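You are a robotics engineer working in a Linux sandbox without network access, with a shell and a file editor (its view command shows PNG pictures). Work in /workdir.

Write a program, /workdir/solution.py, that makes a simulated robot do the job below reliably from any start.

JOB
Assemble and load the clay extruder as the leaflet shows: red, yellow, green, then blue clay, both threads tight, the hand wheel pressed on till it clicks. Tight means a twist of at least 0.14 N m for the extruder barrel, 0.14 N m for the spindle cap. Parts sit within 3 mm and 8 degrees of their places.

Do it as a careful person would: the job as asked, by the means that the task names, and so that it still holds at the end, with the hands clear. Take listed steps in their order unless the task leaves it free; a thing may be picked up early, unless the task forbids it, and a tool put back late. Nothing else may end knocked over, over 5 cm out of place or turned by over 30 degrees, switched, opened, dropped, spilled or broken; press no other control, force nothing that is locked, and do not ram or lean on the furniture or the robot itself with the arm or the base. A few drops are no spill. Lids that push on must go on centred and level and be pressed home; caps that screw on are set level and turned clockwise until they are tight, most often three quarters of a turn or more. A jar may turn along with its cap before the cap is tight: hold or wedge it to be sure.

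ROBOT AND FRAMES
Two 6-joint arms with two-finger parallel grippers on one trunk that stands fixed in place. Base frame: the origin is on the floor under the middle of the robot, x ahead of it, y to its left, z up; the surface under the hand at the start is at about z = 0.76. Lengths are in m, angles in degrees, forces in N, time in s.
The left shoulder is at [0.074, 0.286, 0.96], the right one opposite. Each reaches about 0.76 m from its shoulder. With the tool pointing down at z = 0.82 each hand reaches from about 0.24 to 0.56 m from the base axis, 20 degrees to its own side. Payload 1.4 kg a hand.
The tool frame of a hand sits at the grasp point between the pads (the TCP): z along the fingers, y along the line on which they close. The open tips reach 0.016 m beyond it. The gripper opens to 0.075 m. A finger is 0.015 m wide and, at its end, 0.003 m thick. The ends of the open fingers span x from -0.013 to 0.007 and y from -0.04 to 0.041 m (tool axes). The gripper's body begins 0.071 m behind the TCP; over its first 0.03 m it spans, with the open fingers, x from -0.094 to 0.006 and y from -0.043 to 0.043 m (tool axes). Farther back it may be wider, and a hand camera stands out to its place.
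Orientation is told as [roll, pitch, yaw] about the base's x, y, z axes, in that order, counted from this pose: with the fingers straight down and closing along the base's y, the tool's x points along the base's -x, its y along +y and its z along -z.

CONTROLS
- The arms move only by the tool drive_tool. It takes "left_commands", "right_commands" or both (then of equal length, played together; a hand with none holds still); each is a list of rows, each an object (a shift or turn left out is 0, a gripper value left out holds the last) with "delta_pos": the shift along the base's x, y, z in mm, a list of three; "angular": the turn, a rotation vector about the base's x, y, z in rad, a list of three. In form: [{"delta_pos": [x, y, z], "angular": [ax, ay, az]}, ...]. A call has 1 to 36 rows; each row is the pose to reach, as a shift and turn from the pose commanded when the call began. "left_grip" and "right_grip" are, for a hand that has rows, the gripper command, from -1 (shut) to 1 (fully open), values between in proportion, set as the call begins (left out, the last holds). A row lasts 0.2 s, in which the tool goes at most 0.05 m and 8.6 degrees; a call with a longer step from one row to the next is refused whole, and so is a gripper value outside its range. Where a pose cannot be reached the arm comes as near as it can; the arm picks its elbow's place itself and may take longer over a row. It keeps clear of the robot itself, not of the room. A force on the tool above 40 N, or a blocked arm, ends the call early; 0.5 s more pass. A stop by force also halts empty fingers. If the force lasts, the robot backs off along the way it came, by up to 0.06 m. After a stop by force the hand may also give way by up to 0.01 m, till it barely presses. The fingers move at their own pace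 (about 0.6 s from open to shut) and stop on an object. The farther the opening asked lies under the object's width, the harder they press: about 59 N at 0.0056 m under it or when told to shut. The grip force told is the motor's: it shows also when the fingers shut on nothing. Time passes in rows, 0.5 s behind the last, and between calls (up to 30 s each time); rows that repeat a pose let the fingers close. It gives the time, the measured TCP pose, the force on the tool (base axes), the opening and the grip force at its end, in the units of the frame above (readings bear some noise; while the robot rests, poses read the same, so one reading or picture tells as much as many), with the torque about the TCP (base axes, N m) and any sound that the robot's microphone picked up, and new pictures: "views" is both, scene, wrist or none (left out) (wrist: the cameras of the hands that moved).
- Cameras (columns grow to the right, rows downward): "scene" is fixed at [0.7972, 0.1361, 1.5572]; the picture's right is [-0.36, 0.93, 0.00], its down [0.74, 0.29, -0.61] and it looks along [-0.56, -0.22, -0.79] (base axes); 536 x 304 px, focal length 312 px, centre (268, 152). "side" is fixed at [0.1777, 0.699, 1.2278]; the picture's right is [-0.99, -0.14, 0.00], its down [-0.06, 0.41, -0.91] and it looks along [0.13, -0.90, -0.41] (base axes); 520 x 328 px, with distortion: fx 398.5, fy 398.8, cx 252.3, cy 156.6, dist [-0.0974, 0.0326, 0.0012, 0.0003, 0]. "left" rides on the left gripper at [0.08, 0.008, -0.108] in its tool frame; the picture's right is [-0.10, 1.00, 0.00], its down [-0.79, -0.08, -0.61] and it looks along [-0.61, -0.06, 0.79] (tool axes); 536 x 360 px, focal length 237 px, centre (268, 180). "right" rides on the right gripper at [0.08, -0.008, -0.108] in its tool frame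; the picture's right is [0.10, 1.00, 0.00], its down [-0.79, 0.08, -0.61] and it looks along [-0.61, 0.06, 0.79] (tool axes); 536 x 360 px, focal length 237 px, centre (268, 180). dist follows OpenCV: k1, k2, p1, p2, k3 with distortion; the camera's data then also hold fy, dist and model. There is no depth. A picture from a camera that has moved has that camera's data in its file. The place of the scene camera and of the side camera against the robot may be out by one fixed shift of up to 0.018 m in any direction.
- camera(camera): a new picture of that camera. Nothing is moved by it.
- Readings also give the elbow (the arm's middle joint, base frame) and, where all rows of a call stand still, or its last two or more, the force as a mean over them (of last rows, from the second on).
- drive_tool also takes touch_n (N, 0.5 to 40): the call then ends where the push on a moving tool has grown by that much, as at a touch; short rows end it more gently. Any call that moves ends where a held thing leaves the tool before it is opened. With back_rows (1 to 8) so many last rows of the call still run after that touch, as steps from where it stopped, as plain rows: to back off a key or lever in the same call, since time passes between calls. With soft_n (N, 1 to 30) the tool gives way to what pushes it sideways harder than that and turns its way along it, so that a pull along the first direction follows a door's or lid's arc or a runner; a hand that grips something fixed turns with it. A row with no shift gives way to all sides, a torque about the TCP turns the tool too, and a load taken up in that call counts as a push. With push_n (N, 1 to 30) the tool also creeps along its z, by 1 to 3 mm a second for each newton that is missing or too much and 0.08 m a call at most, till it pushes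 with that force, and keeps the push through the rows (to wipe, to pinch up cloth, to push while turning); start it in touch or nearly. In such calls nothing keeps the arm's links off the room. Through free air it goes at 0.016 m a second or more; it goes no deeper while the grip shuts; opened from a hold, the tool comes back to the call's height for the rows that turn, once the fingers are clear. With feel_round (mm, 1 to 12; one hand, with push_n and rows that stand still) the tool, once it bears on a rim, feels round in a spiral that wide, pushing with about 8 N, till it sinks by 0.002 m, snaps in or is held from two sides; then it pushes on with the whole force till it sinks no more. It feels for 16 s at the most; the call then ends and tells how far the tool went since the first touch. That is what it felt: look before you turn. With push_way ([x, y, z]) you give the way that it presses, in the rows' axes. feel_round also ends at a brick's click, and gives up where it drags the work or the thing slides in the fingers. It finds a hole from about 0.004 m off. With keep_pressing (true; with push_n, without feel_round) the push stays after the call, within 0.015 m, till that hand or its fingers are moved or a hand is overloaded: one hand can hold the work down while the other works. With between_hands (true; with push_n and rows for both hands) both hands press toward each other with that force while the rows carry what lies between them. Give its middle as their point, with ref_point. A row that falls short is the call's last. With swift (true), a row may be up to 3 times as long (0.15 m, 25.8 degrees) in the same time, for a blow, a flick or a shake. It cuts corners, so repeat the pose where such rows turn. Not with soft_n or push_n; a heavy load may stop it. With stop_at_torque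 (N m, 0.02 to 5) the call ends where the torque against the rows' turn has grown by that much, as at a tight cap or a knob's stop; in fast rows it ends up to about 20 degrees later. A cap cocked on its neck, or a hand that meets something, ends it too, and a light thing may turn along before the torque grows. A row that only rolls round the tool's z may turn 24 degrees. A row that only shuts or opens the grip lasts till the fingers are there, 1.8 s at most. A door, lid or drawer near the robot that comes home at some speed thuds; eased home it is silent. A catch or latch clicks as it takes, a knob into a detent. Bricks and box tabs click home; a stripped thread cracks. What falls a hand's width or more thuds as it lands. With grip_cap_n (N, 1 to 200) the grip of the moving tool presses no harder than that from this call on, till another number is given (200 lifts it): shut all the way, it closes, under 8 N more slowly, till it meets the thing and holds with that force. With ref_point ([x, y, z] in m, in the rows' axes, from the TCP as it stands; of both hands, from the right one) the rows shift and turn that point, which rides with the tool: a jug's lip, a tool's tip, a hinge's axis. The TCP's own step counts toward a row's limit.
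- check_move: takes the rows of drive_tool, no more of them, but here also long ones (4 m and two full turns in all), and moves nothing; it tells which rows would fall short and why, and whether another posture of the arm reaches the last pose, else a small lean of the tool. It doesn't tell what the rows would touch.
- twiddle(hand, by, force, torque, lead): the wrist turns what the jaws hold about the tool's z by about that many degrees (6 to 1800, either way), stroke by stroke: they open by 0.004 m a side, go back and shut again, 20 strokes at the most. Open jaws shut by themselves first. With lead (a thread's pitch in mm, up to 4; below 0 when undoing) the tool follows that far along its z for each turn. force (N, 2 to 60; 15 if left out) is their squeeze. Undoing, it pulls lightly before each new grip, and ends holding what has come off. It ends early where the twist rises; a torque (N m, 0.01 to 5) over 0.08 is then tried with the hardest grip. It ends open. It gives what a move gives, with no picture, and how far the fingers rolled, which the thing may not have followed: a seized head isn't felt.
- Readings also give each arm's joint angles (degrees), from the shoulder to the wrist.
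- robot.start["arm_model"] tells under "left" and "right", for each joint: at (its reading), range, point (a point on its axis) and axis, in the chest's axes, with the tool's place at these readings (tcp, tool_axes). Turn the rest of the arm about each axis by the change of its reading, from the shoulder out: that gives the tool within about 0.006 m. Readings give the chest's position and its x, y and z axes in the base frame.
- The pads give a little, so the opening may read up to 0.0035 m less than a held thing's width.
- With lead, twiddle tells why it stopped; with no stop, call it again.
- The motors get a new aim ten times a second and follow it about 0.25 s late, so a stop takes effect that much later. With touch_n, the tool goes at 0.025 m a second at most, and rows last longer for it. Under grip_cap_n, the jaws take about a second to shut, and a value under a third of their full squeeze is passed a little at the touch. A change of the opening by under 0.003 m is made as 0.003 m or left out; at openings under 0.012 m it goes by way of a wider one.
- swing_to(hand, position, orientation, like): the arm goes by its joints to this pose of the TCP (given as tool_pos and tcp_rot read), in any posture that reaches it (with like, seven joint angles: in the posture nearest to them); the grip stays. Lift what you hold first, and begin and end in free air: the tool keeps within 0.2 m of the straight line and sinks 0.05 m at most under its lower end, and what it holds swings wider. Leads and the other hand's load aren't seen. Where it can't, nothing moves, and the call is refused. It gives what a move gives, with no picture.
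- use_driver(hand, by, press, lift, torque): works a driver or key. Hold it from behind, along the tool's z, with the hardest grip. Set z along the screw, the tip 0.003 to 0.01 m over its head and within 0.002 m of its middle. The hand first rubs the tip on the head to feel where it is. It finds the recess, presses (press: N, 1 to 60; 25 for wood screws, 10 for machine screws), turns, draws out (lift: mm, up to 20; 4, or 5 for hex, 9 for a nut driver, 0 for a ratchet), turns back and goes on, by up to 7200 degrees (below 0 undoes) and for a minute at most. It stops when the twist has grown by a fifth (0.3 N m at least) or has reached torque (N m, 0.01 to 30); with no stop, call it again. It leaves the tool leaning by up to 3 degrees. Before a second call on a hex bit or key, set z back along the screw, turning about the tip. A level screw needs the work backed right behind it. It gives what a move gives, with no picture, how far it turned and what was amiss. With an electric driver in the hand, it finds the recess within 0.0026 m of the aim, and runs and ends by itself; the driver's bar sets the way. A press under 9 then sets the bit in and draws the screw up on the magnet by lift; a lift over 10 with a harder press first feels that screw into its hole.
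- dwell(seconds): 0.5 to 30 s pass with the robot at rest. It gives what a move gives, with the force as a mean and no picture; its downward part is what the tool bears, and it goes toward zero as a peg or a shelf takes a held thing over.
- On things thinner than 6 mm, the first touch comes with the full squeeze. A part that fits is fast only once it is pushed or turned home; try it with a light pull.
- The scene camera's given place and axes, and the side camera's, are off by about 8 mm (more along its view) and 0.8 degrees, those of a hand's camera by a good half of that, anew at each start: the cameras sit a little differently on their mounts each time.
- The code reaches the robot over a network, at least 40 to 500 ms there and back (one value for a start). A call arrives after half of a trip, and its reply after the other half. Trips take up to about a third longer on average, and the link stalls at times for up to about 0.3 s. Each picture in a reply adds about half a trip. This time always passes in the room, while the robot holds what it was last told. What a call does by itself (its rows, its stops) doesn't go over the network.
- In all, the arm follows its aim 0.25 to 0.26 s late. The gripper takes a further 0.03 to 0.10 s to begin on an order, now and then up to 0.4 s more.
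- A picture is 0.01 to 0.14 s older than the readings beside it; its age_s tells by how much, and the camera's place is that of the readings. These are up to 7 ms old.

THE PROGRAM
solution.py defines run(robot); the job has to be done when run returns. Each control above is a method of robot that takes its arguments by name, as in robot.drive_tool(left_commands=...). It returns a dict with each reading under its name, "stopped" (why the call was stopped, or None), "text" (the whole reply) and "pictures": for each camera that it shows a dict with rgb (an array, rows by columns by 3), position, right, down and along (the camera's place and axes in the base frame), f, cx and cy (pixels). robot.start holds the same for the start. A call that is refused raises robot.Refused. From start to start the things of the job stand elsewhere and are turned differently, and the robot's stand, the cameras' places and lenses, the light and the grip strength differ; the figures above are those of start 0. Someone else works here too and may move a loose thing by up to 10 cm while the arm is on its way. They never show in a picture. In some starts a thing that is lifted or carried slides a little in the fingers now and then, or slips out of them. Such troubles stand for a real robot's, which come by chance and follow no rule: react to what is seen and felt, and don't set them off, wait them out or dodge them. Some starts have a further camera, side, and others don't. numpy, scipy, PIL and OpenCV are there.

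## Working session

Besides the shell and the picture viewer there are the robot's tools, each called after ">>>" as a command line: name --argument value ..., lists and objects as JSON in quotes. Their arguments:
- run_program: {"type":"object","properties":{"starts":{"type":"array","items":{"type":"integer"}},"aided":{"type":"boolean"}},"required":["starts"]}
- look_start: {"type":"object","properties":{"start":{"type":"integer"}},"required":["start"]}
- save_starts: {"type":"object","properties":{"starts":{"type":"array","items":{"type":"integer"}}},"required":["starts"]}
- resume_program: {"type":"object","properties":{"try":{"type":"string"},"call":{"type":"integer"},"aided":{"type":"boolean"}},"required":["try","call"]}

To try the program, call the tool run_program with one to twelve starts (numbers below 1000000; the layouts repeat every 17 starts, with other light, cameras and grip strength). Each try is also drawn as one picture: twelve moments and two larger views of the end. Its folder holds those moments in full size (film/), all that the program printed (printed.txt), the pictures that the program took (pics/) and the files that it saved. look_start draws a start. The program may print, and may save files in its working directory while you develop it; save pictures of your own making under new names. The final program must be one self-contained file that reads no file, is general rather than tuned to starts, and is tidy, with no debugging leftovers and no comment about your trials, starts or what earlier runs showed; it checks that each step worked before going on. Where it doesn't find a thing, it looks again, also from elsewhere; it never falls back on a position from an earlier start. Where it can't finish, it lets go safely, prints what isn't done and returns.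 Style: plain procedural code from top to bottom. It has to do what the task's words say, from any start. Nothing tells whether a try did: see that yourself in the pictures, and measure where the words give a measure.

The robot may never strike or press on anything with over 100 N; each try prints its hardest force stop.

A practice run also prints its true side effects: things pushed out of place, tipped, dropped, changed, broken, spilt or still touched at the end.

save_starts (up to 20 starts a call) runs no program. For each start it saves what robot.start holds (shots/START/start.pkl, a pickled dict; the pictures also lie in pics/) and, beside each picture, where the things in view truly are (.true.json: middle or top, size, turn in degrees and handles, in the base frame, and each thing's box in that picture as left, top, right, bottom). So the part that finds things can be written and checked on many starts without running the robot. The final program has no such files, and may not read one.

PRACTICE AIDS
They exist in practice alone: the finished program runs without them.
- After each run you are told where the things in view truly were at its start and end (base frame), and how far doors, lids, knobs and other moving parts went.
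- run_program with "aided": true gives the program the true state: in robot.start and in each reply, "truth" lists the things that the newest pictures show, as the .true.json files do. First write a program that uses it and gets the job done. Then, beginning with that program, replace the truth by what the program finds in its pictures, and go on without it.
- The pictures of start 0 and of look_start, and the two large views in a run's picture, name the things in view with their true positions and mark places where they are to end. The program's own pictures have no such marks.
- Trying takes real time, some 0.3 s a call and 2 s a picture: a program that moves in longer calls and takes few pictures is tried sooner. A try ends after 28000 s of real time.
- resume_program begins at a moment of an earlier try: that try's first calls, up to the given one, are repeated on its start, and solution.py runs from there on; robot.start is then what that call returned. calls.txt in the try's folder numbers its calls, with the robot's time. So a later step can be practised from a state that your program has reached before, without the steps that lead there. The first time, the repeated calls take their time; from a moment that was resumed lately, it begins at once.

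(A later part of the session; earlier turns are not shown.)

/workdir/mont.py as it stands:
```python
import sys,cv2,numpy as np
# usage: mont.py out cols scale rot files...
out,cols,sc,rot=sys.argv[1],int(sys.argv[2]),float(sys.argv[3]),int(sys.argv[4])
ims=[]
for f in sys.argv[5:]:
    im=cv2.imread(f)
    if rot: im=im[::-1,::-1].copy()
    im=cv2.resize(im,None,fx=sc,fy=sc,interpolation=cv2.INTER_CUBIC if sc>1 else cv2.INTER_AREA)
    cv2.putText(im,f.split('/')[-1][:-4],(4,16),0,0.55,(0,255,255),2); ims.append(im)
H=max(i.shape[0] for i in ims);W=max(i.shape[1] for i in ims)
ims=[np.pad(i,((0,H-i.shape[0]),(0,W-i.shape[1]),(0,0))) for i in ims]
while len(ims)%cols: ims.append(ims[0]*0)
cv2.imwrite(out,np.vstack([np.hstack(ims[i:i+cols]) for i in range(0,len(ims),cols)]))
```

```bash
cd /workdir; cat > lib0.py <<'E'
import numpy as np, cv2, pickle
from scipy.spatial.transform import Rotation as Rot
np.set_printoptions(precision=4,suppress=True,linewidth=170)
R0=np.diag([-1.,1,-1])
def rpy(r,p,y): return Rot.from_euler('xyz',[r,p,y],degrees=True).as_matrix()@R0
def rx(a): c,s=np.cos(a),np.sin(a); return np.array([[1,0,0],[0,c,-s],[0,s,c]])
def ry(a): c,s=np.cos(a),np.sin(a); return np.array([[c,0,s],[0,1,0],[-s,0,c]])
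def rz(a): c,s=np.cos(a),np.sin(a); return np.array([[c,-s,0],[s,c,0],[0,0,1]])
def tool(yaw,lean): return rz(np.radians(yaw))@ry(-np.radians(lean))@R0
BASE={'left':np.array([0.06,0.3,0.96]),'right':np.array([0.06,-0.3,0.96])}
SGN={'left':np.array([-1,1,1,1,1,1.]),'right':np.array([1,1,1,1,-1,-1.])}
LO=np.radians([-148,-88,-88,-178,-88,-118]);HI=np.radians([148,118,85,-2,88,118])
def q_read(r,h):
    a=np.array(r[h+'_joint angles'])[[0,1,3,4,5,6]]-[0,0,90,90,90,0]
    return np.radians(a*SGN[h])
def chain(h,q):
    R=rz(q[0]);p=BASE[h].copy();P=[p];A=[R[:,2]]
    p=p+R@[0.02,0,0];P.append(p);A.append(R[:,1]);R=R@ry(q[1])
    p=p+R@[0,0,0.264];P.append(p);A.append(R[:,1]);R=R@ry(q[2])
    p=p+R@[0.245,0,0.06];P.append(p);A.append(R[:,1]);R=R@ry(q[3])
    p=p+R@[0,0,-0.074];P.append(p);A.append(R[:,0]);R=R@rx(q[4])
    P.append(p);A.append(R[:,2]);R=R@rz(q[5])
    return np.array(P),np.array(A),p+R@[-0.044,0,-0.1663],R@R0
def fk(h,q): return chain(h,q)[2:]
def jac(h,q):
    P,A,p,R=chain(h,q); return np.vstack([np.cross(A,p-P).T,A.T])
def ik(h,p,R):
    M=R@R0;w=np.asarray(p)-M@[-0.044,0,-0.1663]-BASE[h]
    q0=np.arctan2(w[1],w[0]);M=rz(-q0)@M
    q4=-np.arcsin(np.clip(M[1,2],-1,1));pit=np.arctan2(M[0,2],M[2,2]);q5=np.arctan2(M[1,0],M[1,1])
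    x=np.hypot(w[0],w[1])-0.02+0.074*np.sin(pit);z=w[2]+0.074*np.cos(pit)
    a,b=0.264,np.hypot(0.245,0.06);c=(x*x+z*z-a*a-b*b)/(2*a*b)
    if abs(c)>1: return None
    e=np.arccos(c);q1=np.arctan2(x,z)-np.arctan2(b*np.sin(e),a+b*np.cos(e));q2=e-np.arctan2(0.245,0.06)
    return np.array([q0,q1,q2,pit-q1-q2,q4,q5])
def ok(q,m=3):
    return q is not None and np.all(q>LO+np.radians(m)) and np.all(q<HI-np.radians(m)) and q[2]>np.radians(-60)
def pose(r,h): return np.array(r[h+'_tool_pos']),rpy(*r[h+'_tcp_rot'])
def rv(R): return Rot.from_matrix(R).as_rotvec()
class Dev:
    def __init__(s,robot):
        s.r=robot;s.last=robot.start;s.log=[];s.cmd={h:pose(robot.start,h) for h in BASE}
    def rec(s,tag,h,r,**k):
        s.last=r if 'time_s' in r else s.last
        s.log.append(dict(tag=tag,h=h,r=r,cmd=dict(s.cmd),**k)); return r
    def rows(s,h,poses,tag='',**k):
        while poses:
            part,poses=poses[:36],poses[36:]
            p0,Ra=s.cmd[h]
            rows=[{'delta_pos':((p-p0)*1000).tolist(),'angular':rv(R@Ra.T).tolist()} for p,R in part]
            kk=dict(k)
            if poses: kk.pop('views',None)
            r=s.r.drive_tool(**{h+'_commands':rows},**kk)
            s.cmd[h]=part[-1]
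            if r['stopped']:
                print('STOP',r['stopped']); s.cmd[h]=pose(r,h); break
        ex=[l for l in r['text'].split('\n') if not l.startswith(('left','right','chest','time_s'))]
        if ex: print('TEXT',ex)
        return s.rec(tag,h,r)
    def goq(s,h,q,hold=1,v=1.0,**k):
        qa=ik(h,*s.cmd[h]);n=1
        while True:
            ps=[fk(h,qa+(q-qa)*i/n) for i in range(n+1)]
            if all(np.linalg.norm(a[0]-b[0])<0.04*v and np.linalg.norm(rv(a[1]@b[1].T))<np.radians(8*v) for a,b in zip(ps,ps[1:])): break
            n+=1
        return s.rows(h,ps[1:]+[ps[-1]]*hold,**k)
    def go(s,h,p,R,**k):
        q=ik(h,p,R); assert ok(q),(h,p,q if q is None else np.degrees(q))
        return s.goq(h,q,**k)
    def line(s,h,p,R=None,hold=1,step=0.02,**k):
        p0,Ra=s.cmd[h];R=Ra if R is None else R;p=np.array(p,float);w=rv(R@Ra.T)
        n=int(max(1,np.ceil(np.linalg.norm(p-p0)/step),np.ceil(np.degrees(np.linalg.norm(w))/7)))
        ps=[(p0+(p-p0)*i/n,Rot.from_rotvec(w*i/n).as_matrix()@Ra) for i in range(1,n+1)]
        return s.rows(h,ps+[ps[-1]]*hold,**k)
    def save(s): pickle.dump(s.log,open('log.pkl','wb'))
E
cat > solution.py <<'E'
import sys; sys.path.insert(0,'/workdir')
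from lib0 import *
def run(robot):
    d=Dev(robot); rng=np.random.default_rng(0)
    T={t['name']:t for t in robot.start['truth']['things']} if isinstance(robot.start['truth'],dict) else {t['name']:t for t in robot.start['truth']}
    print(robot.start['truth'])
    c=np.array(T['extruder stand']['centre'])
    print(robot.check_move(left_commands=[{'delta_pos':[0,0,0]},{'delta_pos':[900,0,0]}])['text'])
    park={'left':[0.25,0.38,0.98],'right':[0.25,-0.38,0.98]}
    for h in park:
        r=robot.swing_to(hand=h,position=park[h],orientation=[0,0,0]); d.cmd[h]=(np.array(park[h]),rpy(0,0,0)); d.rec('swing',h,r); print(r['text'])
    for h in park:
        n=0
        az0=np.degrees(np.arctan2(*(c-BASE[h])[1::-1]))
        while n<16:
            R=tool(az0+rng.uniform(-70,70),rng.uniform(-10,40))
            p=c+[0,0,0.03]+rng.uniform(0.05,0.12)*(R@[-0.6,0,0.8])*-1+rng.uniform(-.03,.03,3); p[2]=max(p[2],0.885)
            q=ik(h,p,R)
            if not ok(q,5): continue
            qa=ik(h,*d.cmd[h])
            if min(fk(h,qa+(q-qa)*t)[0][2] for t in np.linspace(0,1,9))<0.875: continue
            r=d.goq(h,q,views='wrist',tag='rand');n+=1
            print(h,np.degrees(q).round(1),np.degrees(ik(h,*pose(r,h))-q).round(2))
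        # small joint steps
        q=ik(h,c+[-0.04,0,0.1],tool(az0,20)); d.goq(h,q,tag='step0')
        if h=='right':
          for st in [0.4]*7+[-0.4]*10:
            q=q+np.radians(st); r=d.goq(h,q,hold=0,tag='step',views='wrist'); print(st,np.degrees(ik(h,*pose(r,h))-q).round(2),np.degrees(q_read(r,h)).round(1),r[h+'_force'],r[h+'_ft_torque'])
          for i in range(3):
            r=d.rec('dwell',h,robot.dwell(seconds=1)); print(np.degrees(ik(h,*pose(r,h))-q).round(2),r[h+'_tool_pos'],r[h+'_tcp_rot'])
        d.go(h,park[h],rpy(0,0,0))
    d.save()
E
```

```text
(no output)
```

>>> run_program --starts '[10]' --aided true

```text
start 10: the program ran to its end; ended at 125 s after 59 calls; force stops 0; side effects: none; picture: runs/004_start10/film.png
truly, at the start (base frame, m): brass die middle [0.332, -0.037, 0.774], turned 174.0 degrees; clay pellet middle [0.436, -0.088, 0.778], turned 75.0 degrees; clay pellet middle [0.342, 0.085, 0.778], turned 78.0 degrees; clay pellet middle [0.303, 0.038, 0.778], turned 2.0 degrees; clay pellet middle [0.335, 0.146, 0.778], turned -7.0 degrees; piston middle [0.362, 0.293, 0.776], turned 60.0 degrees; extruder barrel middle [0.416, 0.244, 0.788], turned 92.0 degrees; spindle cap middle [0.512, -0.156, 0.783], turned 75.0 degrees; hand wheel middle [0.351, -0.278, 0.782], turned -65.0 degrees; extruder board middle [0.42, 0.01, 0.764], turned -90.0 degrees; extruder stand middle [0.47, 0.01, 0.799], turned -90.0 degrees; extruder leaflet middle [0.7, -0.003, 0.893], turned -86.0 degrees
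truly, at the end (base frame, m): brass die middle [0.332, -0.037, 0.774], turned 174.0 degrees; clay pellet middle [0.436, -0.088, 0.778], turned 75.0 degrees; clay pellet middle [0.342, 0.085, 0.778], turned 78.0 degrees; clay pellet middle [0.303, 0.038, 0.778], turned 2.0 degrees; clay pellet middle [0.335, 0.146, 0.778], turned -7.0 degrees; piston middle [0.362, 0.293, 0.776], turned 60.0 degrees; extruder barrel middle [0.416, 0.244, 0.788], turned 92.0 degrees; spindle cap middle [0.512, -0.156, 0.783], turned 75.0 degrees; hand wheel middle [0.351, -0.278, 0.782], turned -65.0 degrees
  53.3 -44.3 -18.1 -16.7 -60.7] [-0.26 -1.58  1.2   1.31  1.02  1.06]
right [ 55.6  31.5  -1.1 -50.1 -33.4 -57. ] [-0.03  1.93  0.86  1.77  1.24 -0.99]
right [ 29.   28.8   4.1 -64.8  16.9  24.9] [ 0.39  2.   -0.45  0.74 -1.37 -1.2 ]
right [ 26.5  52.9 -40.6 -18.   28.6  78.4] [ 0.38 -1.74  0.99 -1.63 -1.03 -1.23]
0.4 [-0.54  1.44 -0.89  0.52  0.57  0.36] [ 39.9  42.2 -22.3 -37.6  -0.1  -2. ] [5.0, 3.6, 1.2] [0.01, 0.02, 0.05]
0.4 [-0.54  1.12 -1.4   0.35  0.21  0.06] [ 40.3  42.1 -22.1 -37.6  -0.   -1.9] [4.9, 3.9, 2.3] [-0.02, 0.03, -0.01]
0.4 [-0.54  0.67 -1.11 -0.1  -0.14 -0.25] [ 40.7  42.1 -21.4 -37.6  -0.   -1.9] [4.9, 3.6, 1.9] [0.0, -0.05, 0.0]
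0.4 [-0.68  0.19 -0.59 -0.54 -0.51 -0.62] [ 41.   42.  -20.6 -37.6  -0.   -1.8] [3.3, 3.0, 1.3] [-0.04, -0.04, -0.06]
0.4 [-0.54 -0.19 -1.03 -0.81 -0.86 -0.86] [ 41.5  42.  -20.5 -37.5   0.1  -1.6] [3.3, 2.6, 2.4] [-0.02, -0.15, -0.05]
0.4 [-0.47 -0.65 -0.88 -1.11 -1.03 -0.86] [ 42.   42.  -20.  -37.4   0.4  -1.3] [1.0, 1.4, 1.8] [0.02, -0.11, -0.08]
0.4 [-0.42 -1.11 -0.88 -1.15 -1.05 -1.02] [ 42.4  42.  -19.7 -37.    0.8  -0.9] [0.7, 0.2, 2.3] [0.02, -0.16, -0.09]
-0.4 [-0.07 -0.57 -0.69 -0.48 -0.64 -0.57] [ 42.4  42.  -19.7 -36.8   0.8  -0.9] [0.0, 0.7, 0.5] [0.04, -0.05, -0.08]
-0.4 [ 0.14 -0.22 -0.16 -0.16 -0.24 -0.18] [ 42.2  42.  -19.8 -36.8   0.8  -1. ] [1.1, 1.0, 0.5] [-0.03, -0.06, -0.06]
-0.4 [0.53 0.19 0.24 0.14 0.04 0.14] [ 42.1  42.1 -19.8 -36.8   0.7  -1. ] [-0.7, 0.7, -0.2] [-0.02, -0.01, 0.01]
-0.4 [0.48 0.67 0.42 0.67 0.43 0.48] [ 41.8  42.1 -19.9 -36.9   0.6  -1.1] [-1.8, -0.7, -0.5] [0.01, 0.03, 0.04]
-0.4 [0.55 1.02 0.94 0.9  0.76 0.63] [ 41.4  42.1 -19.9 -36.9   0.6  -1.3] [-0.5, -0.2, -1.2] [0.04, 0.07, 0.09]
-0.4 [0.48 1.46 1.2  1.1  0.89 0.8 ] [ 40.9  42.1 -19.9 -37.2   0.3  -1.5] [0.9, 0.3, -1.7] [-0.01, 0.15, 0.08]
-0.4 [0.46 1.86 1.45 1.26 0.9  0.55] [ 40.5  42.1 -20.2 -37.4  -0.1  -2.2] [-1.2, 0.1, -3.2] [-0.04, 0.16, 0.05]
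-0.4 [0.4  2.31 0.97 1.6  0.95 0.93] [ 40.1  42.2 -21.  -37.4  -0.5  -2.3] [-0.7, -0.1, -3.9] [-0.03, 0.1, 0.07]
-0.4 [0.27 1.95 1.26 0.97 1.16 0.99] [ 39.5  41.4 -21.1 -38.5  -0.7  -2.6] [2.9, 2.6, -1.6] [0.02, 0.17, 0.12]
-0.4 [0.55 2.31 1.53 1.18 0.9  0.66] [ 39.4  41.4 -21.2 -38.7  -1.3  -3.4] [-0.7, 1.0, -3.3] [-0.03, 0.14, 0.05]
[0.54 2.26 1.47 1.11 0.72 0.48] [0.4325, 0.0038, 0.8892] [-0.3, -18.8, 35.7]
[0.52 2.2  1.47 1.07 0.69 0.41] [0.4328, 0.0038, 0.8897] [-0.3, -18.9, 35.6]
[0.49 2.18 1.44 1.01 0.7  0.44] [0.4333, 0.0038, 0.89] [-0.3, -19.0, 35.6]
```

```bash
cd /workdir; cat runs/004*/printed.txt | cut -c1-400
```

```text
[{'name': 'brass die', 'centre': [0.332, -0.037, 0.774], 'size': [0.022, 0.022, 0.011], 'yaw': 174.0, 'tilt': 0, 'foot_top_z': [0.769, 0.78]}, {'name': 'clay pellet', 'centre': [0.436, -0.088, 0.778], 'size': [0.019, 0.019, 0.018], 'yaw': 75.0, 'tilt': 0, 'foot_top_z': [0.769, 0.787]}, {'name': 'clay pellet', 'centre': [0.342, 0.085, 0.778], 'size': [0.019, 0.019, 0.018], 'yaw': 78.0, 'tilt': 0, '
left hand would fall short: row 2 (row 2: joint 4 at its end (1 is at the shoulder); short by 0.785 m and 0.0 degrees; no clear posture reaches the last pose from here)
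time_s: 1.6
left_tool_pos: [0.2477, 0.38, 0.981]
left_tcp_rot: [1.0, 1.7, 2.5]
left_force: [4.6, 0.8, 1.7]
left_ft_torque: [0.02, 0.17, 0.05]
left_gripper_width: 0.0749
left_grasp_force: 0.0
left_joint angles: [-18.5, -4.5, 0.0, 109.0, 76.9, 91.4, -16.0]
left_elbow: [0.059, 0.3, 1.2231]
right_tool_pos: [0.3107, -0.1215, 0.9945]
right_tcp_rot: [0.6, -0.5, 0.9]
right_force: [0.4, -0.3, -0.4]
right_ft_torque: [0.0, -0.02, -0.01]
right_gripper_width: 0.0749
right_grasp_force: 0.2
right_joint angles: [31.2, 15.5, 0.0, 83.6, 80.2, 89.7, 30.3]
right_elbow: [0.137, -0.2529, 1.214]
chest position: [-0.0, 0.0, 0.9599]
chest axes: [[1.0, 0.0001, 0.0], [-0.0001, 1.0, 0.0], [0.0, 0.0, 1.0]]
time_s: 3.2
left_tool_pos: [0.2479, 0.382, 0.9809]
left_tcp_rot: [0.8, 1.6, 0.6]
left_force: [4.6, 0.4, 2.2]
left_ft_torque: [0.06, 0.14, 0.06]
left_gripper_width: 0.0749
left_grasp_force: 0.1
left_joint angles: [-18.7, -4.5, 0.0, 109.0, 76.8, 91.3, -18.1]
left_elbow: [0.059, 0.3, 1.2231]
right_tool_pos: [0.2491, -0.3781, 0.9815]
right_tcp_rot: [-0.5, 1.3, -2.5]
right_force: [3.9, -0.9, 2.1]
right_ft_torque: [0.03, 0.09, -0.07]
right_gripper_width: 0.0749
right_grasp_force: 0.0
right_joint angles: [-18.4, -4.6, 0.0, 108.9, 76.8, 90.8, -15.9]
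right_elbow: [0.059, -0.3001, 1.2231]
chest position: [-0.0, -0.0001, 0.9599]
chest axes: [[1.0, -0.0001, 0.0], [0.0001, 1.0, 0.0], [0.0, 0.0, 1.0]]
left [-35.5  46.3 -31.2 -18.4   1.2  19.3] [ 0.32 -1.22  0.85  1.28 -0.7  -1.3 ]
left [-35.1  24.9   7.1 -57.8   6.5  13.3] [-0.06  1.94 -1.3   2.23 -1.26  0.87]
left [-34.2  40.3 -19.3 -30.7  -5.4 -28.6] [-0.49 -1.24  0.8  -1.31  1.25  1.24]
left [-34.5  39.8 -26.7 -22.    2.4  15.2] [-0.2  -0.59  1.13 -1.5  -1.3  -1.21]
left [-35.6  50.9 -37.9 -21.5   4.2  26.4] [ 0.13 -1.73  1.84 -1.33 -1.02 -0.92]
left [-34.5   8.4  32.  -74.9  -1.6  -2.3] [-0.23  1.7  -1.14  2.39  1.09  0.85]
left [-36.   57.8 -52.1 -12.4   1.7  13.9] [ 0.29 -2.06  2.61 -2.67 -1.15 -0.88]
left [-16.6  33.3  -6.4 -34.9 -30.7 -74.7] [-0.31  1.85 -0.51  1.05  1.55  1.46]
left [-22.5  22.5  12.6 -58.7 -29.5 -48.5] [ 0.54  2.45 -1.5   2.07  0.12 -1.62]
left [-31.2  12.9  28.  -77.9  -7.6  -9.9] [ 0.43  1.55 -0.57  1.17 -1.44 -1.1 ]
left [-43.1  47.6 -38.4 -13.6  12.3  70.2] [ 0.21 -1.23  0.5  -1.12 -1.44 -1.23]
left [-32.2  27.3   3.2 -56.4  -6.7 -13.4] [-0.2   1.9  -0.8   1.43  1.22  1.29]
left [-43.7  37.8 -11.5 -42.7  35.2  63.1] [ 0.43 -1.5   1.11 -1.52 -1.62 -1.38]
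left [-47.3  29.7   1.6 -54.4  28.6  48.3] [ 0.22  1.43 -0.76  1.75  1.47  1.26]
left [-21.8  36.3 -12.1 -30.2 -26.  -76.5] [-0.26 -1.55  1.34 -1.41  1.51  1.27]
left [-43.   26.8   2.2 -40.4  10.8  42.8] [ 0.2   2.17 -1.46  1.67 -1.48 -1.29]
right [ 39.1  35.5 -12.9 -33.2  -4.6 -23.4] [-0.15 -1.35  1.15  1.41  1.05  0.94]
right [ 33.7  44.7 -26.7 -30.6  13.   45.3] [ 0.45 -1.76  1.66  0.29 -0.84 -1.1 ]
right [ 38.4  27.    7.3 -68.9  -8.3 -11.8] [-0.4   2.08 -1.24  1.8   1.14  1.14]
right [ 37.2   8.3  34.2 -81.3  -1.   -1.3] [ 0.09  1.7  -1.62  2.37 -0.69 -0.79]
right [ 28.4  56.4 -48.1 -15.7  13.7  61.2] [ 0.37 -1.53 -0.4  -1.2  -1.08 -1.06]
right [ 24.5  46.8 -28.9 -31.5  27.7  62.5] [ 0.11  2.03  0.71  1.65 -1.13 -0.57]
right [ 40.1  16.6  22.  -72.8 -10.1 -14.5] [-0.61  2.   -1.21  1.72  1.27  1.12]
right [ 31.2  48.9 -34.3 -20.6  18.6  71.8] [ 0.26 -1.88  1.8  -1.59 -0.85 -1.  ]
right [ 36.2  20.2   7.1 -47.1   4.   11.1] [-0.48  1.88 -0.85  1.25  0.99  1.4 ]
right [ 35.8  53.8 -43.2 -17.4  -6.5 -43.5] [ 0.11 -1.84  2.   -1.92  0.89  1.07]
right [ 30.5  53.6 -42.9 -17.8  11.6  58.1] [ 0.51 -0.65 -0.02 -0.22 -0.95 -1.24]
right [ 35.3  48.5 -41.2 -12.6   2.6  26. ] [-0.33  1.67  0.05 -1.58  0.94  1.02]
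right [ 42.1  53.3 -44.3 -18.1 -16.7 -60.7] [-0.26 -1.58  1.2   1.31  1.02  1.06]
right [ 55.6  31.5  -1.1 -50.1 -33.4 -57. ] [-0.03  1.93  0.86  1.77  1.24 -0.99]
right [ 29.   28.8   4.1 -64.8  16.9  24.9] [ 0.39  2.   -0.45  0.74 -1.37 -1.2 ]
right [ 26.5  52.9 -40.6 -18.   28.6  78.4] [ 0.38 -1.74  0.99 -1.63 -1.03 -1.23]
0.4 [-0.54  1.44 -0.89  0.52  0.57  0.36] [ 39.9  42.2 -22.3 -37.6  -0.1  -2. ] [5.0, 3.6, 1.2] [0.01, 0.02, 0.05]
0.4 [-0.54  1.12 -1.4   0.35  0.21  0.06] [ 40.3  42.1 -22.1 -37.6  -0.   -1.9] [4.9, 3.9, 2.3] [-0.02, 0.03, -0.01]
0.4 [-0.54  0.67 -1.11 -0.1  -0.14 -0.25] [ 40.7  42.1 -21.4 -37.6  -0.   -1.9] [4.9, 3.6, 1.9] [0.0, -0.05, 0.0]
0.4 [-0.68  0.19 -0.59 -0.54 -0.51 -0.62] [ 41.   42.  -20.6 -37.6  -0.   -1.8] [3.3, 3.0, 1.3] [-0.04, -0.04, -0.06]
0.4 [-0.54 -0.19 -1.03 -0.81 -0.86 -0.86] [ 41.5  42.  -20.5 -37.5   0.1  -1.6] [3.3, 2.6, 2.4] [-0.02, -0.15, -0.05]
0.4 [-0.47 -0.65 -0.88 -1.11 -1.03 -0.86] [ 42.   42.  -20.  -37.4   0.4  -1.3] [1.0, 1.4, 1.8] [0.02, -0.11, -0.08]
0.4 [-0.42 -1.11 -0.88 -1.15 -1.05 -1.02] [ 42.4  42.  -19.7 -37.    0.8  -0.9] [0.7, 0.2, 2.3] [0.02, -0.16, -0.09]
-0.4 [-0.07 -0.57 -0.69 -0.48 -0.64 -0.57] [ 42.4  42.  -19.7 -36.8   0.8  -0.9] [0.0, 0.7, 0.5] [0.04, -0.05, -0.08]
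-0.4 [ 0.14 -0.22 -0.16 -0.16 -0.24 -0.18] [ 42.2  42.  -19.8 -36.8   0.8  -1. ] [1.1, 1.0, 0.5] [-0.03, -0.06, -0.06]
-0.4 [0.53 0.19 0.24 0.14 0.04 0.14] [ 42.1  42.1 -19.8 -36.8   0.7  -1. ] [-0.7, 0.7, -0.2] [-0.02, -0.01, 0.01]
-0.4 [0.48 0.67 0.42 0.67 0.43 0.48] [ 41.8  42.1 -19.9 -36.9   0.6  -1.1] [-1.8, -0.7, -0.5] [0.01, 0.03, 0.04]
-0.4 [0.55 1.02 0.94 0.9  0.76 0.63] [ 41.4  42.1 -19.9 -36.9   0.6  -1.3] [-0.5, -0.2, -1.2] [0.04, 0.07, 0.09]
-0.4 [0.48 1.46 1.2  1.1  0.89 0.8 ] [ 40.9  42.1 -19.9 -37.2   0.3  -1.5] [0.9, 0.3, -1.7] [-0.01, 0.15, 0.08]
-0.4 [0.46 1.86 1.45 1.26 0.9  0.55] [ 40.5  42.1 -20.2 -37.4  -0.1  -2.2] [-1.2, 0.1, -3.2] [-0.04, 0.16, 0.05]
-0.4 [0.4  2.31 0.97 1.6  0.95 0.93] [ 40.1  42.2 -21.  -37.4  -0.5  -2.3] [-0.7, -0.1, -3.9] [-0.03, 0.1, 0.07]
-0.4 [0.27 1.95 1.26 0.97 1.16 0.99] [ 39.5  41.4 -21.1 -38.5  -0.7  -2.6] [2.9, 2.6, -1.6] [0.02, 0.17, 0.12]
-0.4 [0.55 2.31 1.53 1.18 0.9  0.66] [ 39.4  41.4 -21.2 -38.7  -1.3  -3.4] [-0.7, 1.0, -3.3] [-0.03, 0.14, 0.05]
[0.54 2.26 1.47 1.11 0.72 0.48] [0.4325, 0.0038, 0.8892] [-0.3, -18.8, 35.7]
[0.52 2.2  1.47 1.07 0.69 0.41] [0.4328, 0.0038, 0.8897] [-0.3, -18.9, 35.6]
[0.49 2.18 1.44 1.01 0.7  0.44] [0.4333, 0.0038, 0.89] [-0.3, -19.0, 35.6]
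```

```bash
cd /workdir; P=runs/004_start10/pics; F=($(ls $P/*_left.png | sed -n '2,7p') $(ls $P/*_right.png | sed -n '2,7p')); python3 mont.py v/a.png 3 1 0 ${F[@]}
```

```text
(no output)
```

View /workdir/v/a.png

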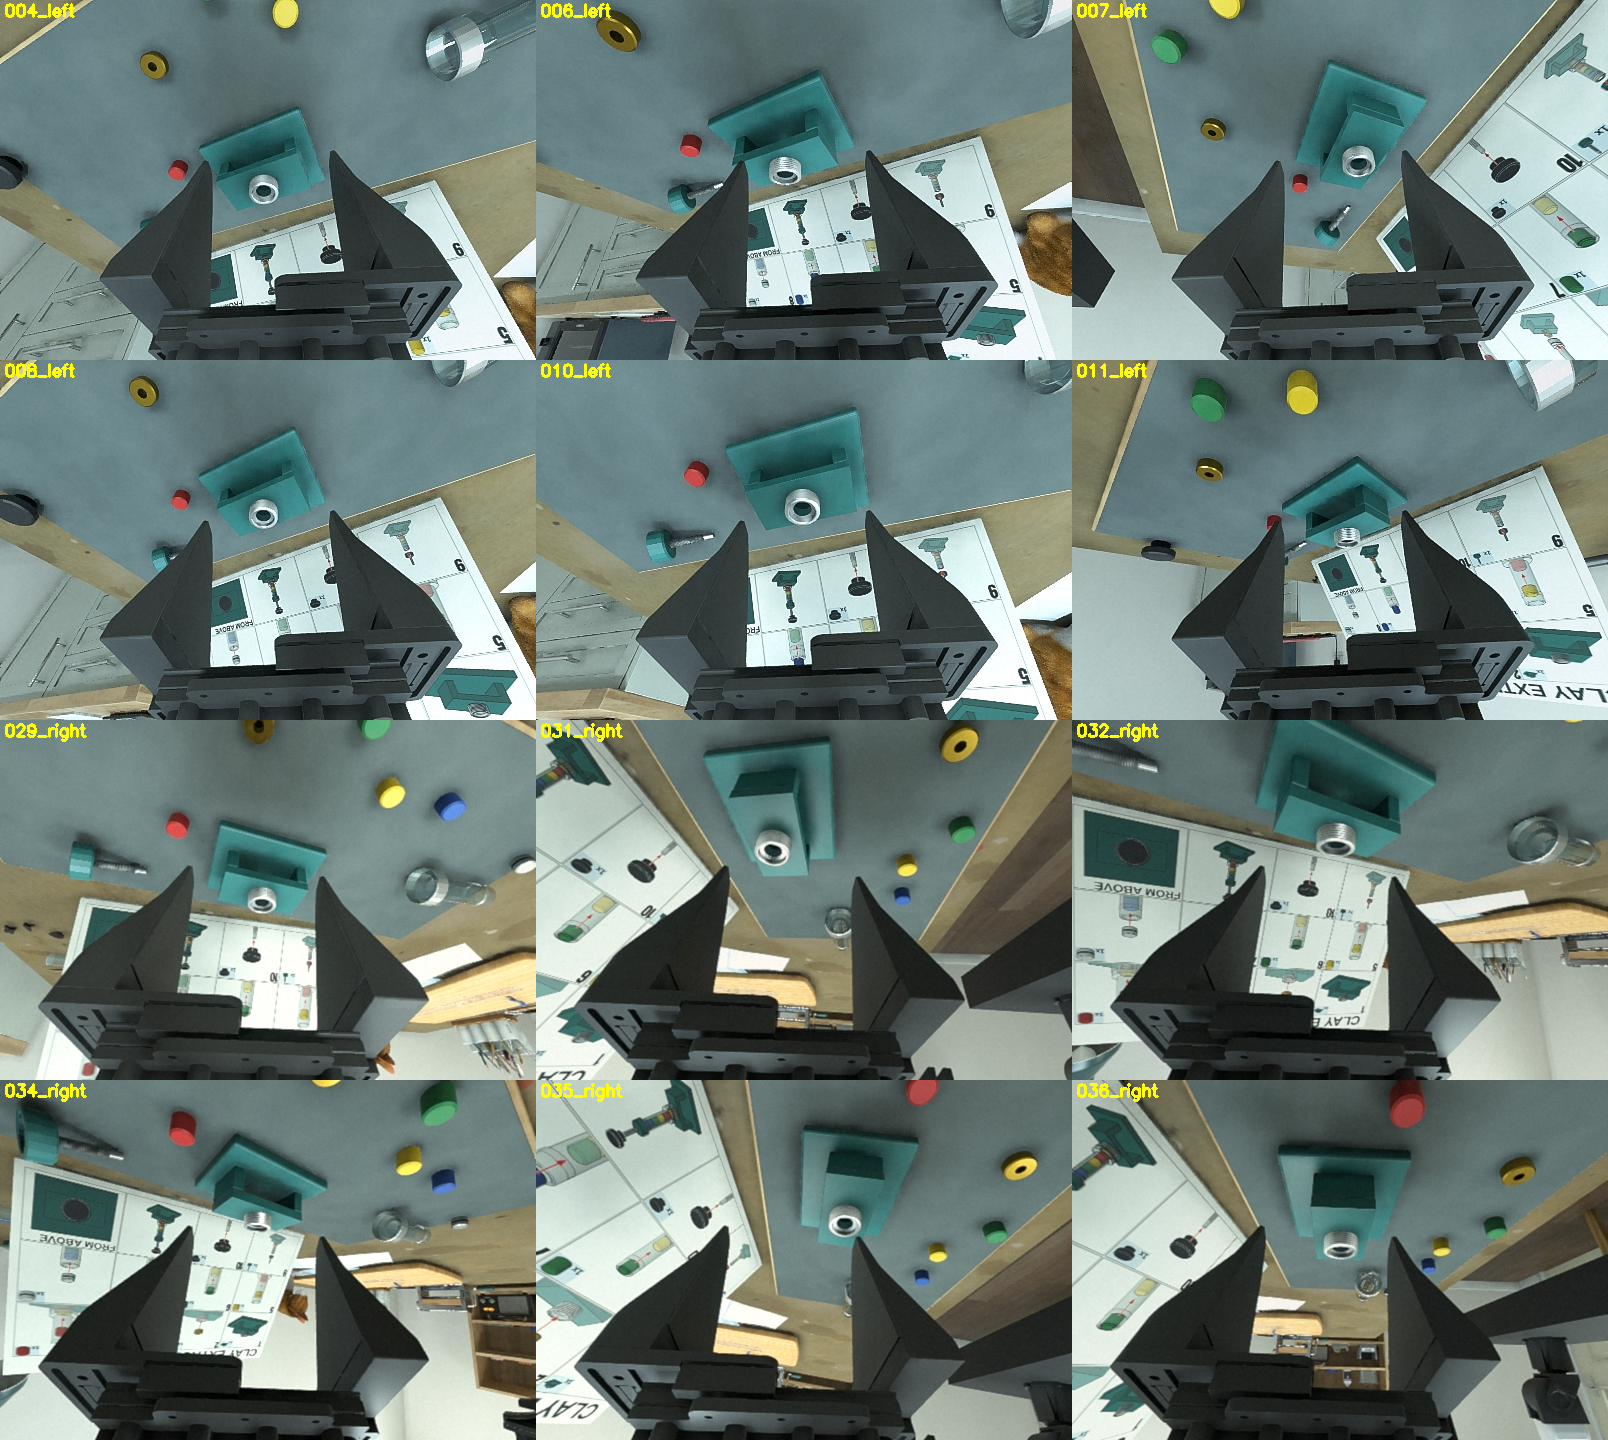

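```bash
cd /workdir; cat > t1.py <<'E'
from lib0 import *
L=pickle.load(open('runs/004_start10/log.pkl','rb'))
T={}
for e in L:
    for t in e['r'].get('truth',[]): T[(t['name'],tuple(t['centre']))]=t
def proj(c,X):
    X=(np.asarray(X)-c['position'])@np.array([c['right'],c['down'],c['along']]).T
    return X[...,:2]/np.maximum(X[...,2:],1e-3)*c['f']+[c['cx'],c['cy']]
ims=[]
for e in [e for e in L if e['tag']=='rand'][1::6]:
    c=e['r']['pictures'][e['h']];im=cv2.resize(c['rgb'],None,fx=1,fy=1).copy()
    for t in T.values():
        u=proj(c,t['centre']);cv2.circle(im,tuple(int(x) for x in u),3,(255,0,255),1)
    S=np.array([.47,.01,.779])+np.array([[-1,-1,0],[-1,1,0],[1,1,0],[1,-1,0]])*[.05,.06,0]
    cv2.polylines(im,[proj(c,S).astype(np.int32)],True,(255,255,0))
    a=np.linspace(0,6.28,30);S=np.array([.47,.01,.829])+.016*np.c_[np.cos(a),np.sin(a),0*a]
    cv2.polylines(im,[proj(c,S).astype(np.int32)],True,(255,0,0))
    ims.append(im)
cv2.imwrite('v/a.png',np.vstack([np.hstack(ims[:3]),np.hstack(ims[3:6])])[:,:,::-1])
E
python3 t1.py; P=runs/004_start10/pics; python3 -c "
import cv2,numpy as np
a=cv2.imread('$P/031_right.png')[0:180,150:330]
b=cv2.imread('$P/032_right.png')[0:180,180:370]
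c=cv2.imread('$P/010_left.png')[20:200,170:350]
cv2.imwrite('v/b.png',cv2.resize(np.hstack([a,b,c]),None,fx=3,fy=3,interpolation=cv2.INTER_CUBIC))
"
```

```text
(no output)
```

View /workdir/v/a.png

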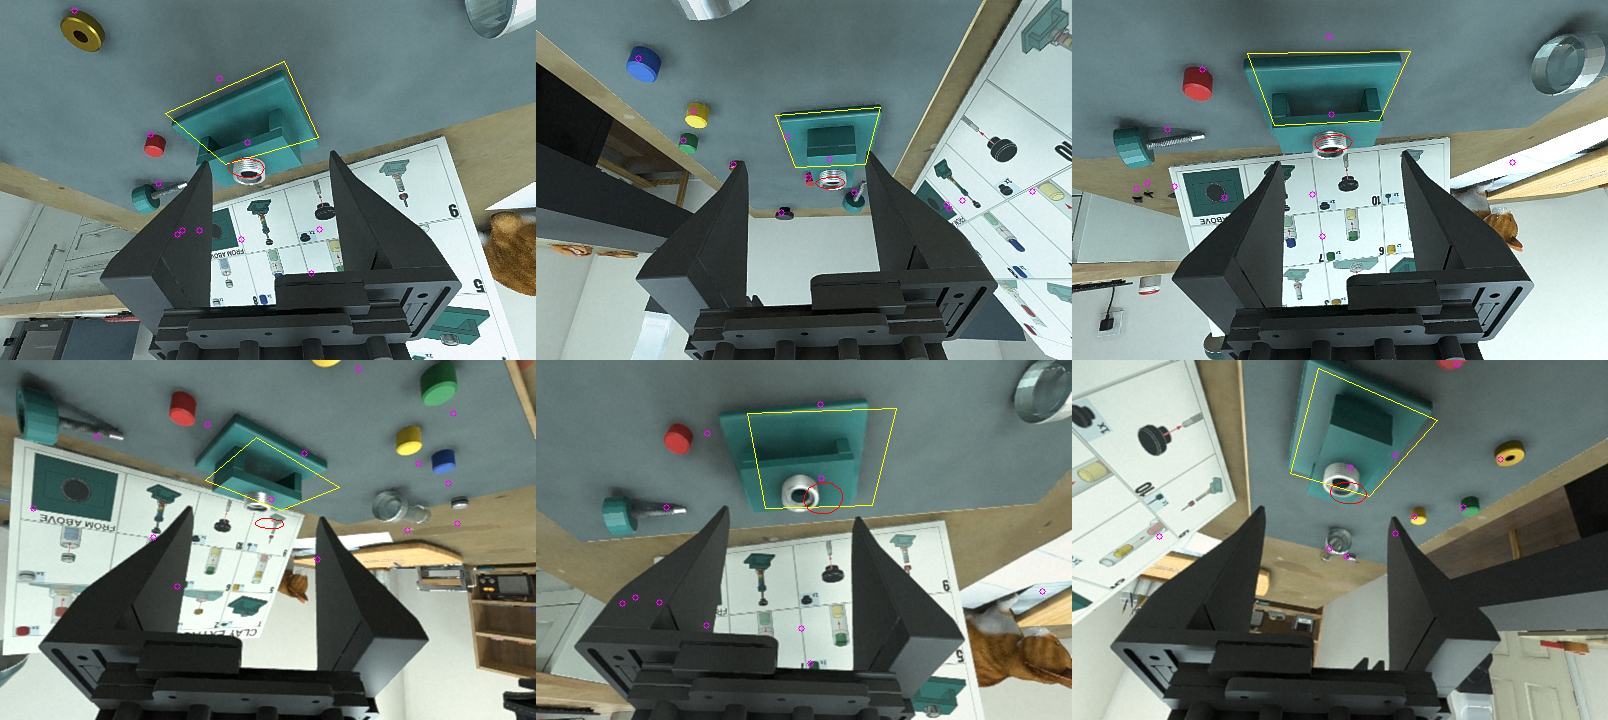

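View /workdir/v/b.png

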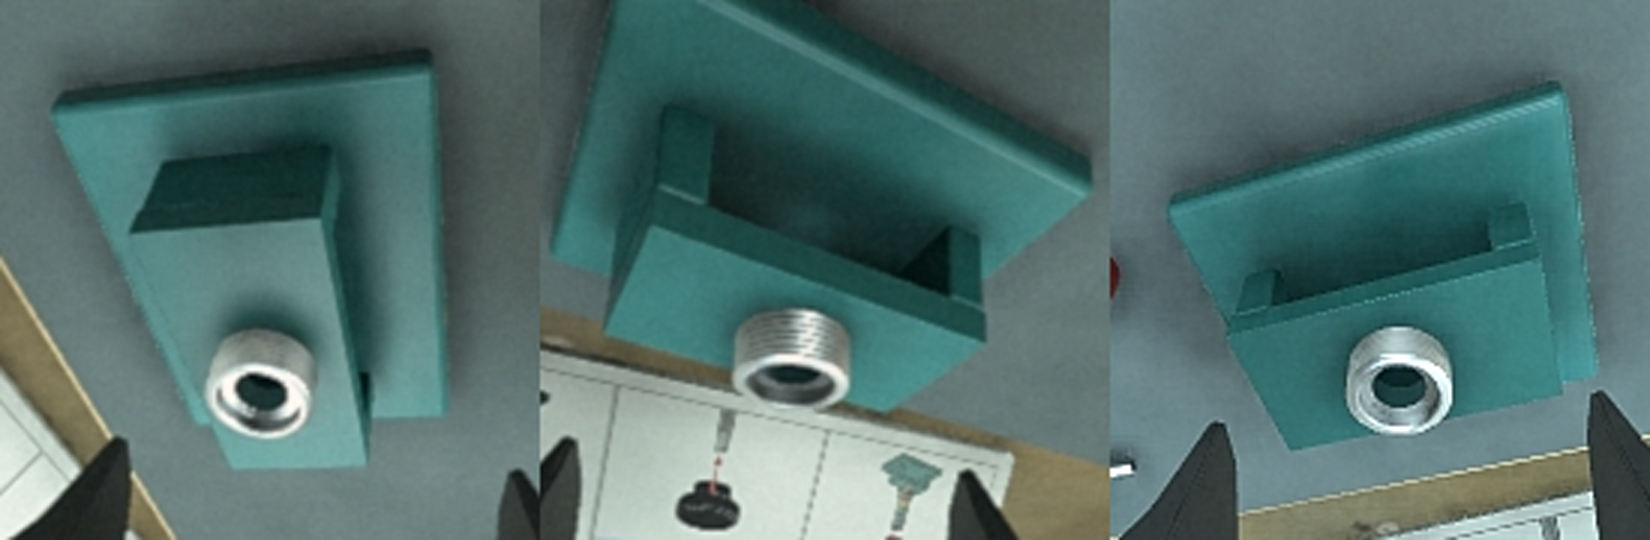

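```bash
cd /workdir; cat > sfm.py <<'E'
from lib0 import *
import sys
from scipy.optimize import least_squares
from scipy.sparse import lil_matrix
def camR(c): 
    u,_,v=np.linalg.svd(np.array([c['right'],c['down'],c['along']]).T); return u@v
def run(path):
    L=pickle.load(open(path+'/log.pkl','rb'))
    E=[(e,h,c) for e in L for h,c in e['r'].get('pictures',{}).items() if h in BASE]
    T={}
    for e in L:
        for t in e['r'].get('truth',[]): T[(t['name'],tuple(t['centre']))]=t
    sift=cv2.SIFT_create(contrastThreshold=0.015,enable_precise_upscale=True)
    mask={}
    for h in BASE:
        ims=[c['rgb'].max(2) for e,hh,c in E if hh==h]
        if not ims: continue
        m=(np.percentile(ims,90,axis=0)<95).astype(np.uint8); m[:140]=0; m[285:,60:450]=1
        mask[h]=(1-cv2.dilate(m,np.ones((13,13),np.uint8)))*255
    F=[]
    for e,h,c in E:
        k,d=sift.detectAndCompute(cv2.cvtColor(c['rgb'],cv2.COLOR_RGB2GRAY),mask[h]); d=np.sqrt(d/d.sum(1,keepdims=True))
        F.append((np.array([x.pt for x in k])+0.5,d))
    par={}
    def find(a):
        while par.setdefault(a,a)!=a: par[a]=par[par[a]];a=par[a]
        return a
    bf=cv2.BFMatcher();K=np.array([[237.1,0,268],[0,237.1,180],[0,0,1]])
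    for i in range(len(E)):
        for j in range(i):
            m=[a for a,b in bf.knnMatch(F[i][1],F[j][1],k=2) if a.distance<0.72*b.distance]
            if len(m)<12: continue
            a=F[i][0][[x.queryIdx for x in m]];b=F[j][0][[x.trainIdx for x in m]]
            Em,inl=cv2.findEssentialMat(a,b,K,cv2.RANSAC,0.99,0.7)
            if inl is None or inl.sum()<10: continue
            for x,g in zip(m,inl.ravel()):
                if g: par[find((i,x.queryIdx))]=find((j,x.trainIdx))
    tr={}
    for a in list(par): tr.setdefault(find(a),[]).append(a)
    tr=[t for t in tr.values() if len(t)>=3 and len({a[0] for a in t})==len(t)]
    R=np.array([camR(c) for e,h,c in E]);P=np.array([c['position'] for e,h,c in E])
    X=[];obs=[]
    for t in tr:
        A=np.zeros((3,3));b=np.zeros(3);ds=[]
        for i,k in t:
            d=R[i]@np.r_[(F[i][0][k]-[268,180])/237.1,1];d/=np.linalg.norm(d);M=np.eye(3)-np.outer(d,d);A+=M;b+=M@P[i];ds.append(d)
        if np.linalg.eigvalsh(A)[0]/len(t)<0.012: continue
        x=np.linalg.solve(A,b)
        if min((x-P[i])@d for (i,k),d in zip(t,ds))<0.05: continue
        obs+=[(i,len(X),*F[i][0][k]) for i,k in t];X.append(x)
    nfree=len(X)
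    # anchors: pellets
    pel=[t for t in T.values() if t['name']=='clay pellet' and t['tilt']==0]
    anc=[]
    for t in pel: X.append(np.array(t['centre']))
    for i,(e,h,c) in enumerate(E):
        hsv=cv2.cvtColor(cv2.GaussianBlur(c['rgb'],(3,3),0),cv2.COLOR_RGB2HSV).astype(int)
        for t in e['r']['truth']:
            if t['name']=='clay pellet' and t['tilt']==0 and len(e['r']['pictures'])==1:
                l,tp,r,b=t['box']
                if l>2 and tp>2 and r<534 and b<358: anc.append((i,[p['centre'] for p in pel].index(t['centre']),t['box'],t['yaw']))
    obs=np.array(obs);X=np.array(X)
    print(len(E),'pics',len(X),'pts',len(obs),'obs',len(anc))
    return E,R,P,X[:nfree],obs,T
if __name__=='__main__':
    out=run(sys.argv[1]); pickle.dump(out,open(sys.argv[1]+'/sfm0.pkl','wb'))
    E,R,P,X,obs,T=out
    print(np.bincount(obs[:,0].astype(int)))
    e,h,c=E[1]; print(e['r']['truth'])
E
time python3 sfm.py runs/004_start10
```

```text
Traceback (most recent call last):
  File "/workdir/sfm.py", line 66, in <module>
    out=run(sys.argv[1]); pickle.dump(out,open(sys.argv[1]+'/sfm0.pkl','wb'))
  File "/workdir/sfm.py", line 60, in run
    l,tp,r,b=t['box']
             ~^^^^^^^
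KeyError: 'box'

real	0m18.446s
user	0m21.014s
sys	0m0.499s
```

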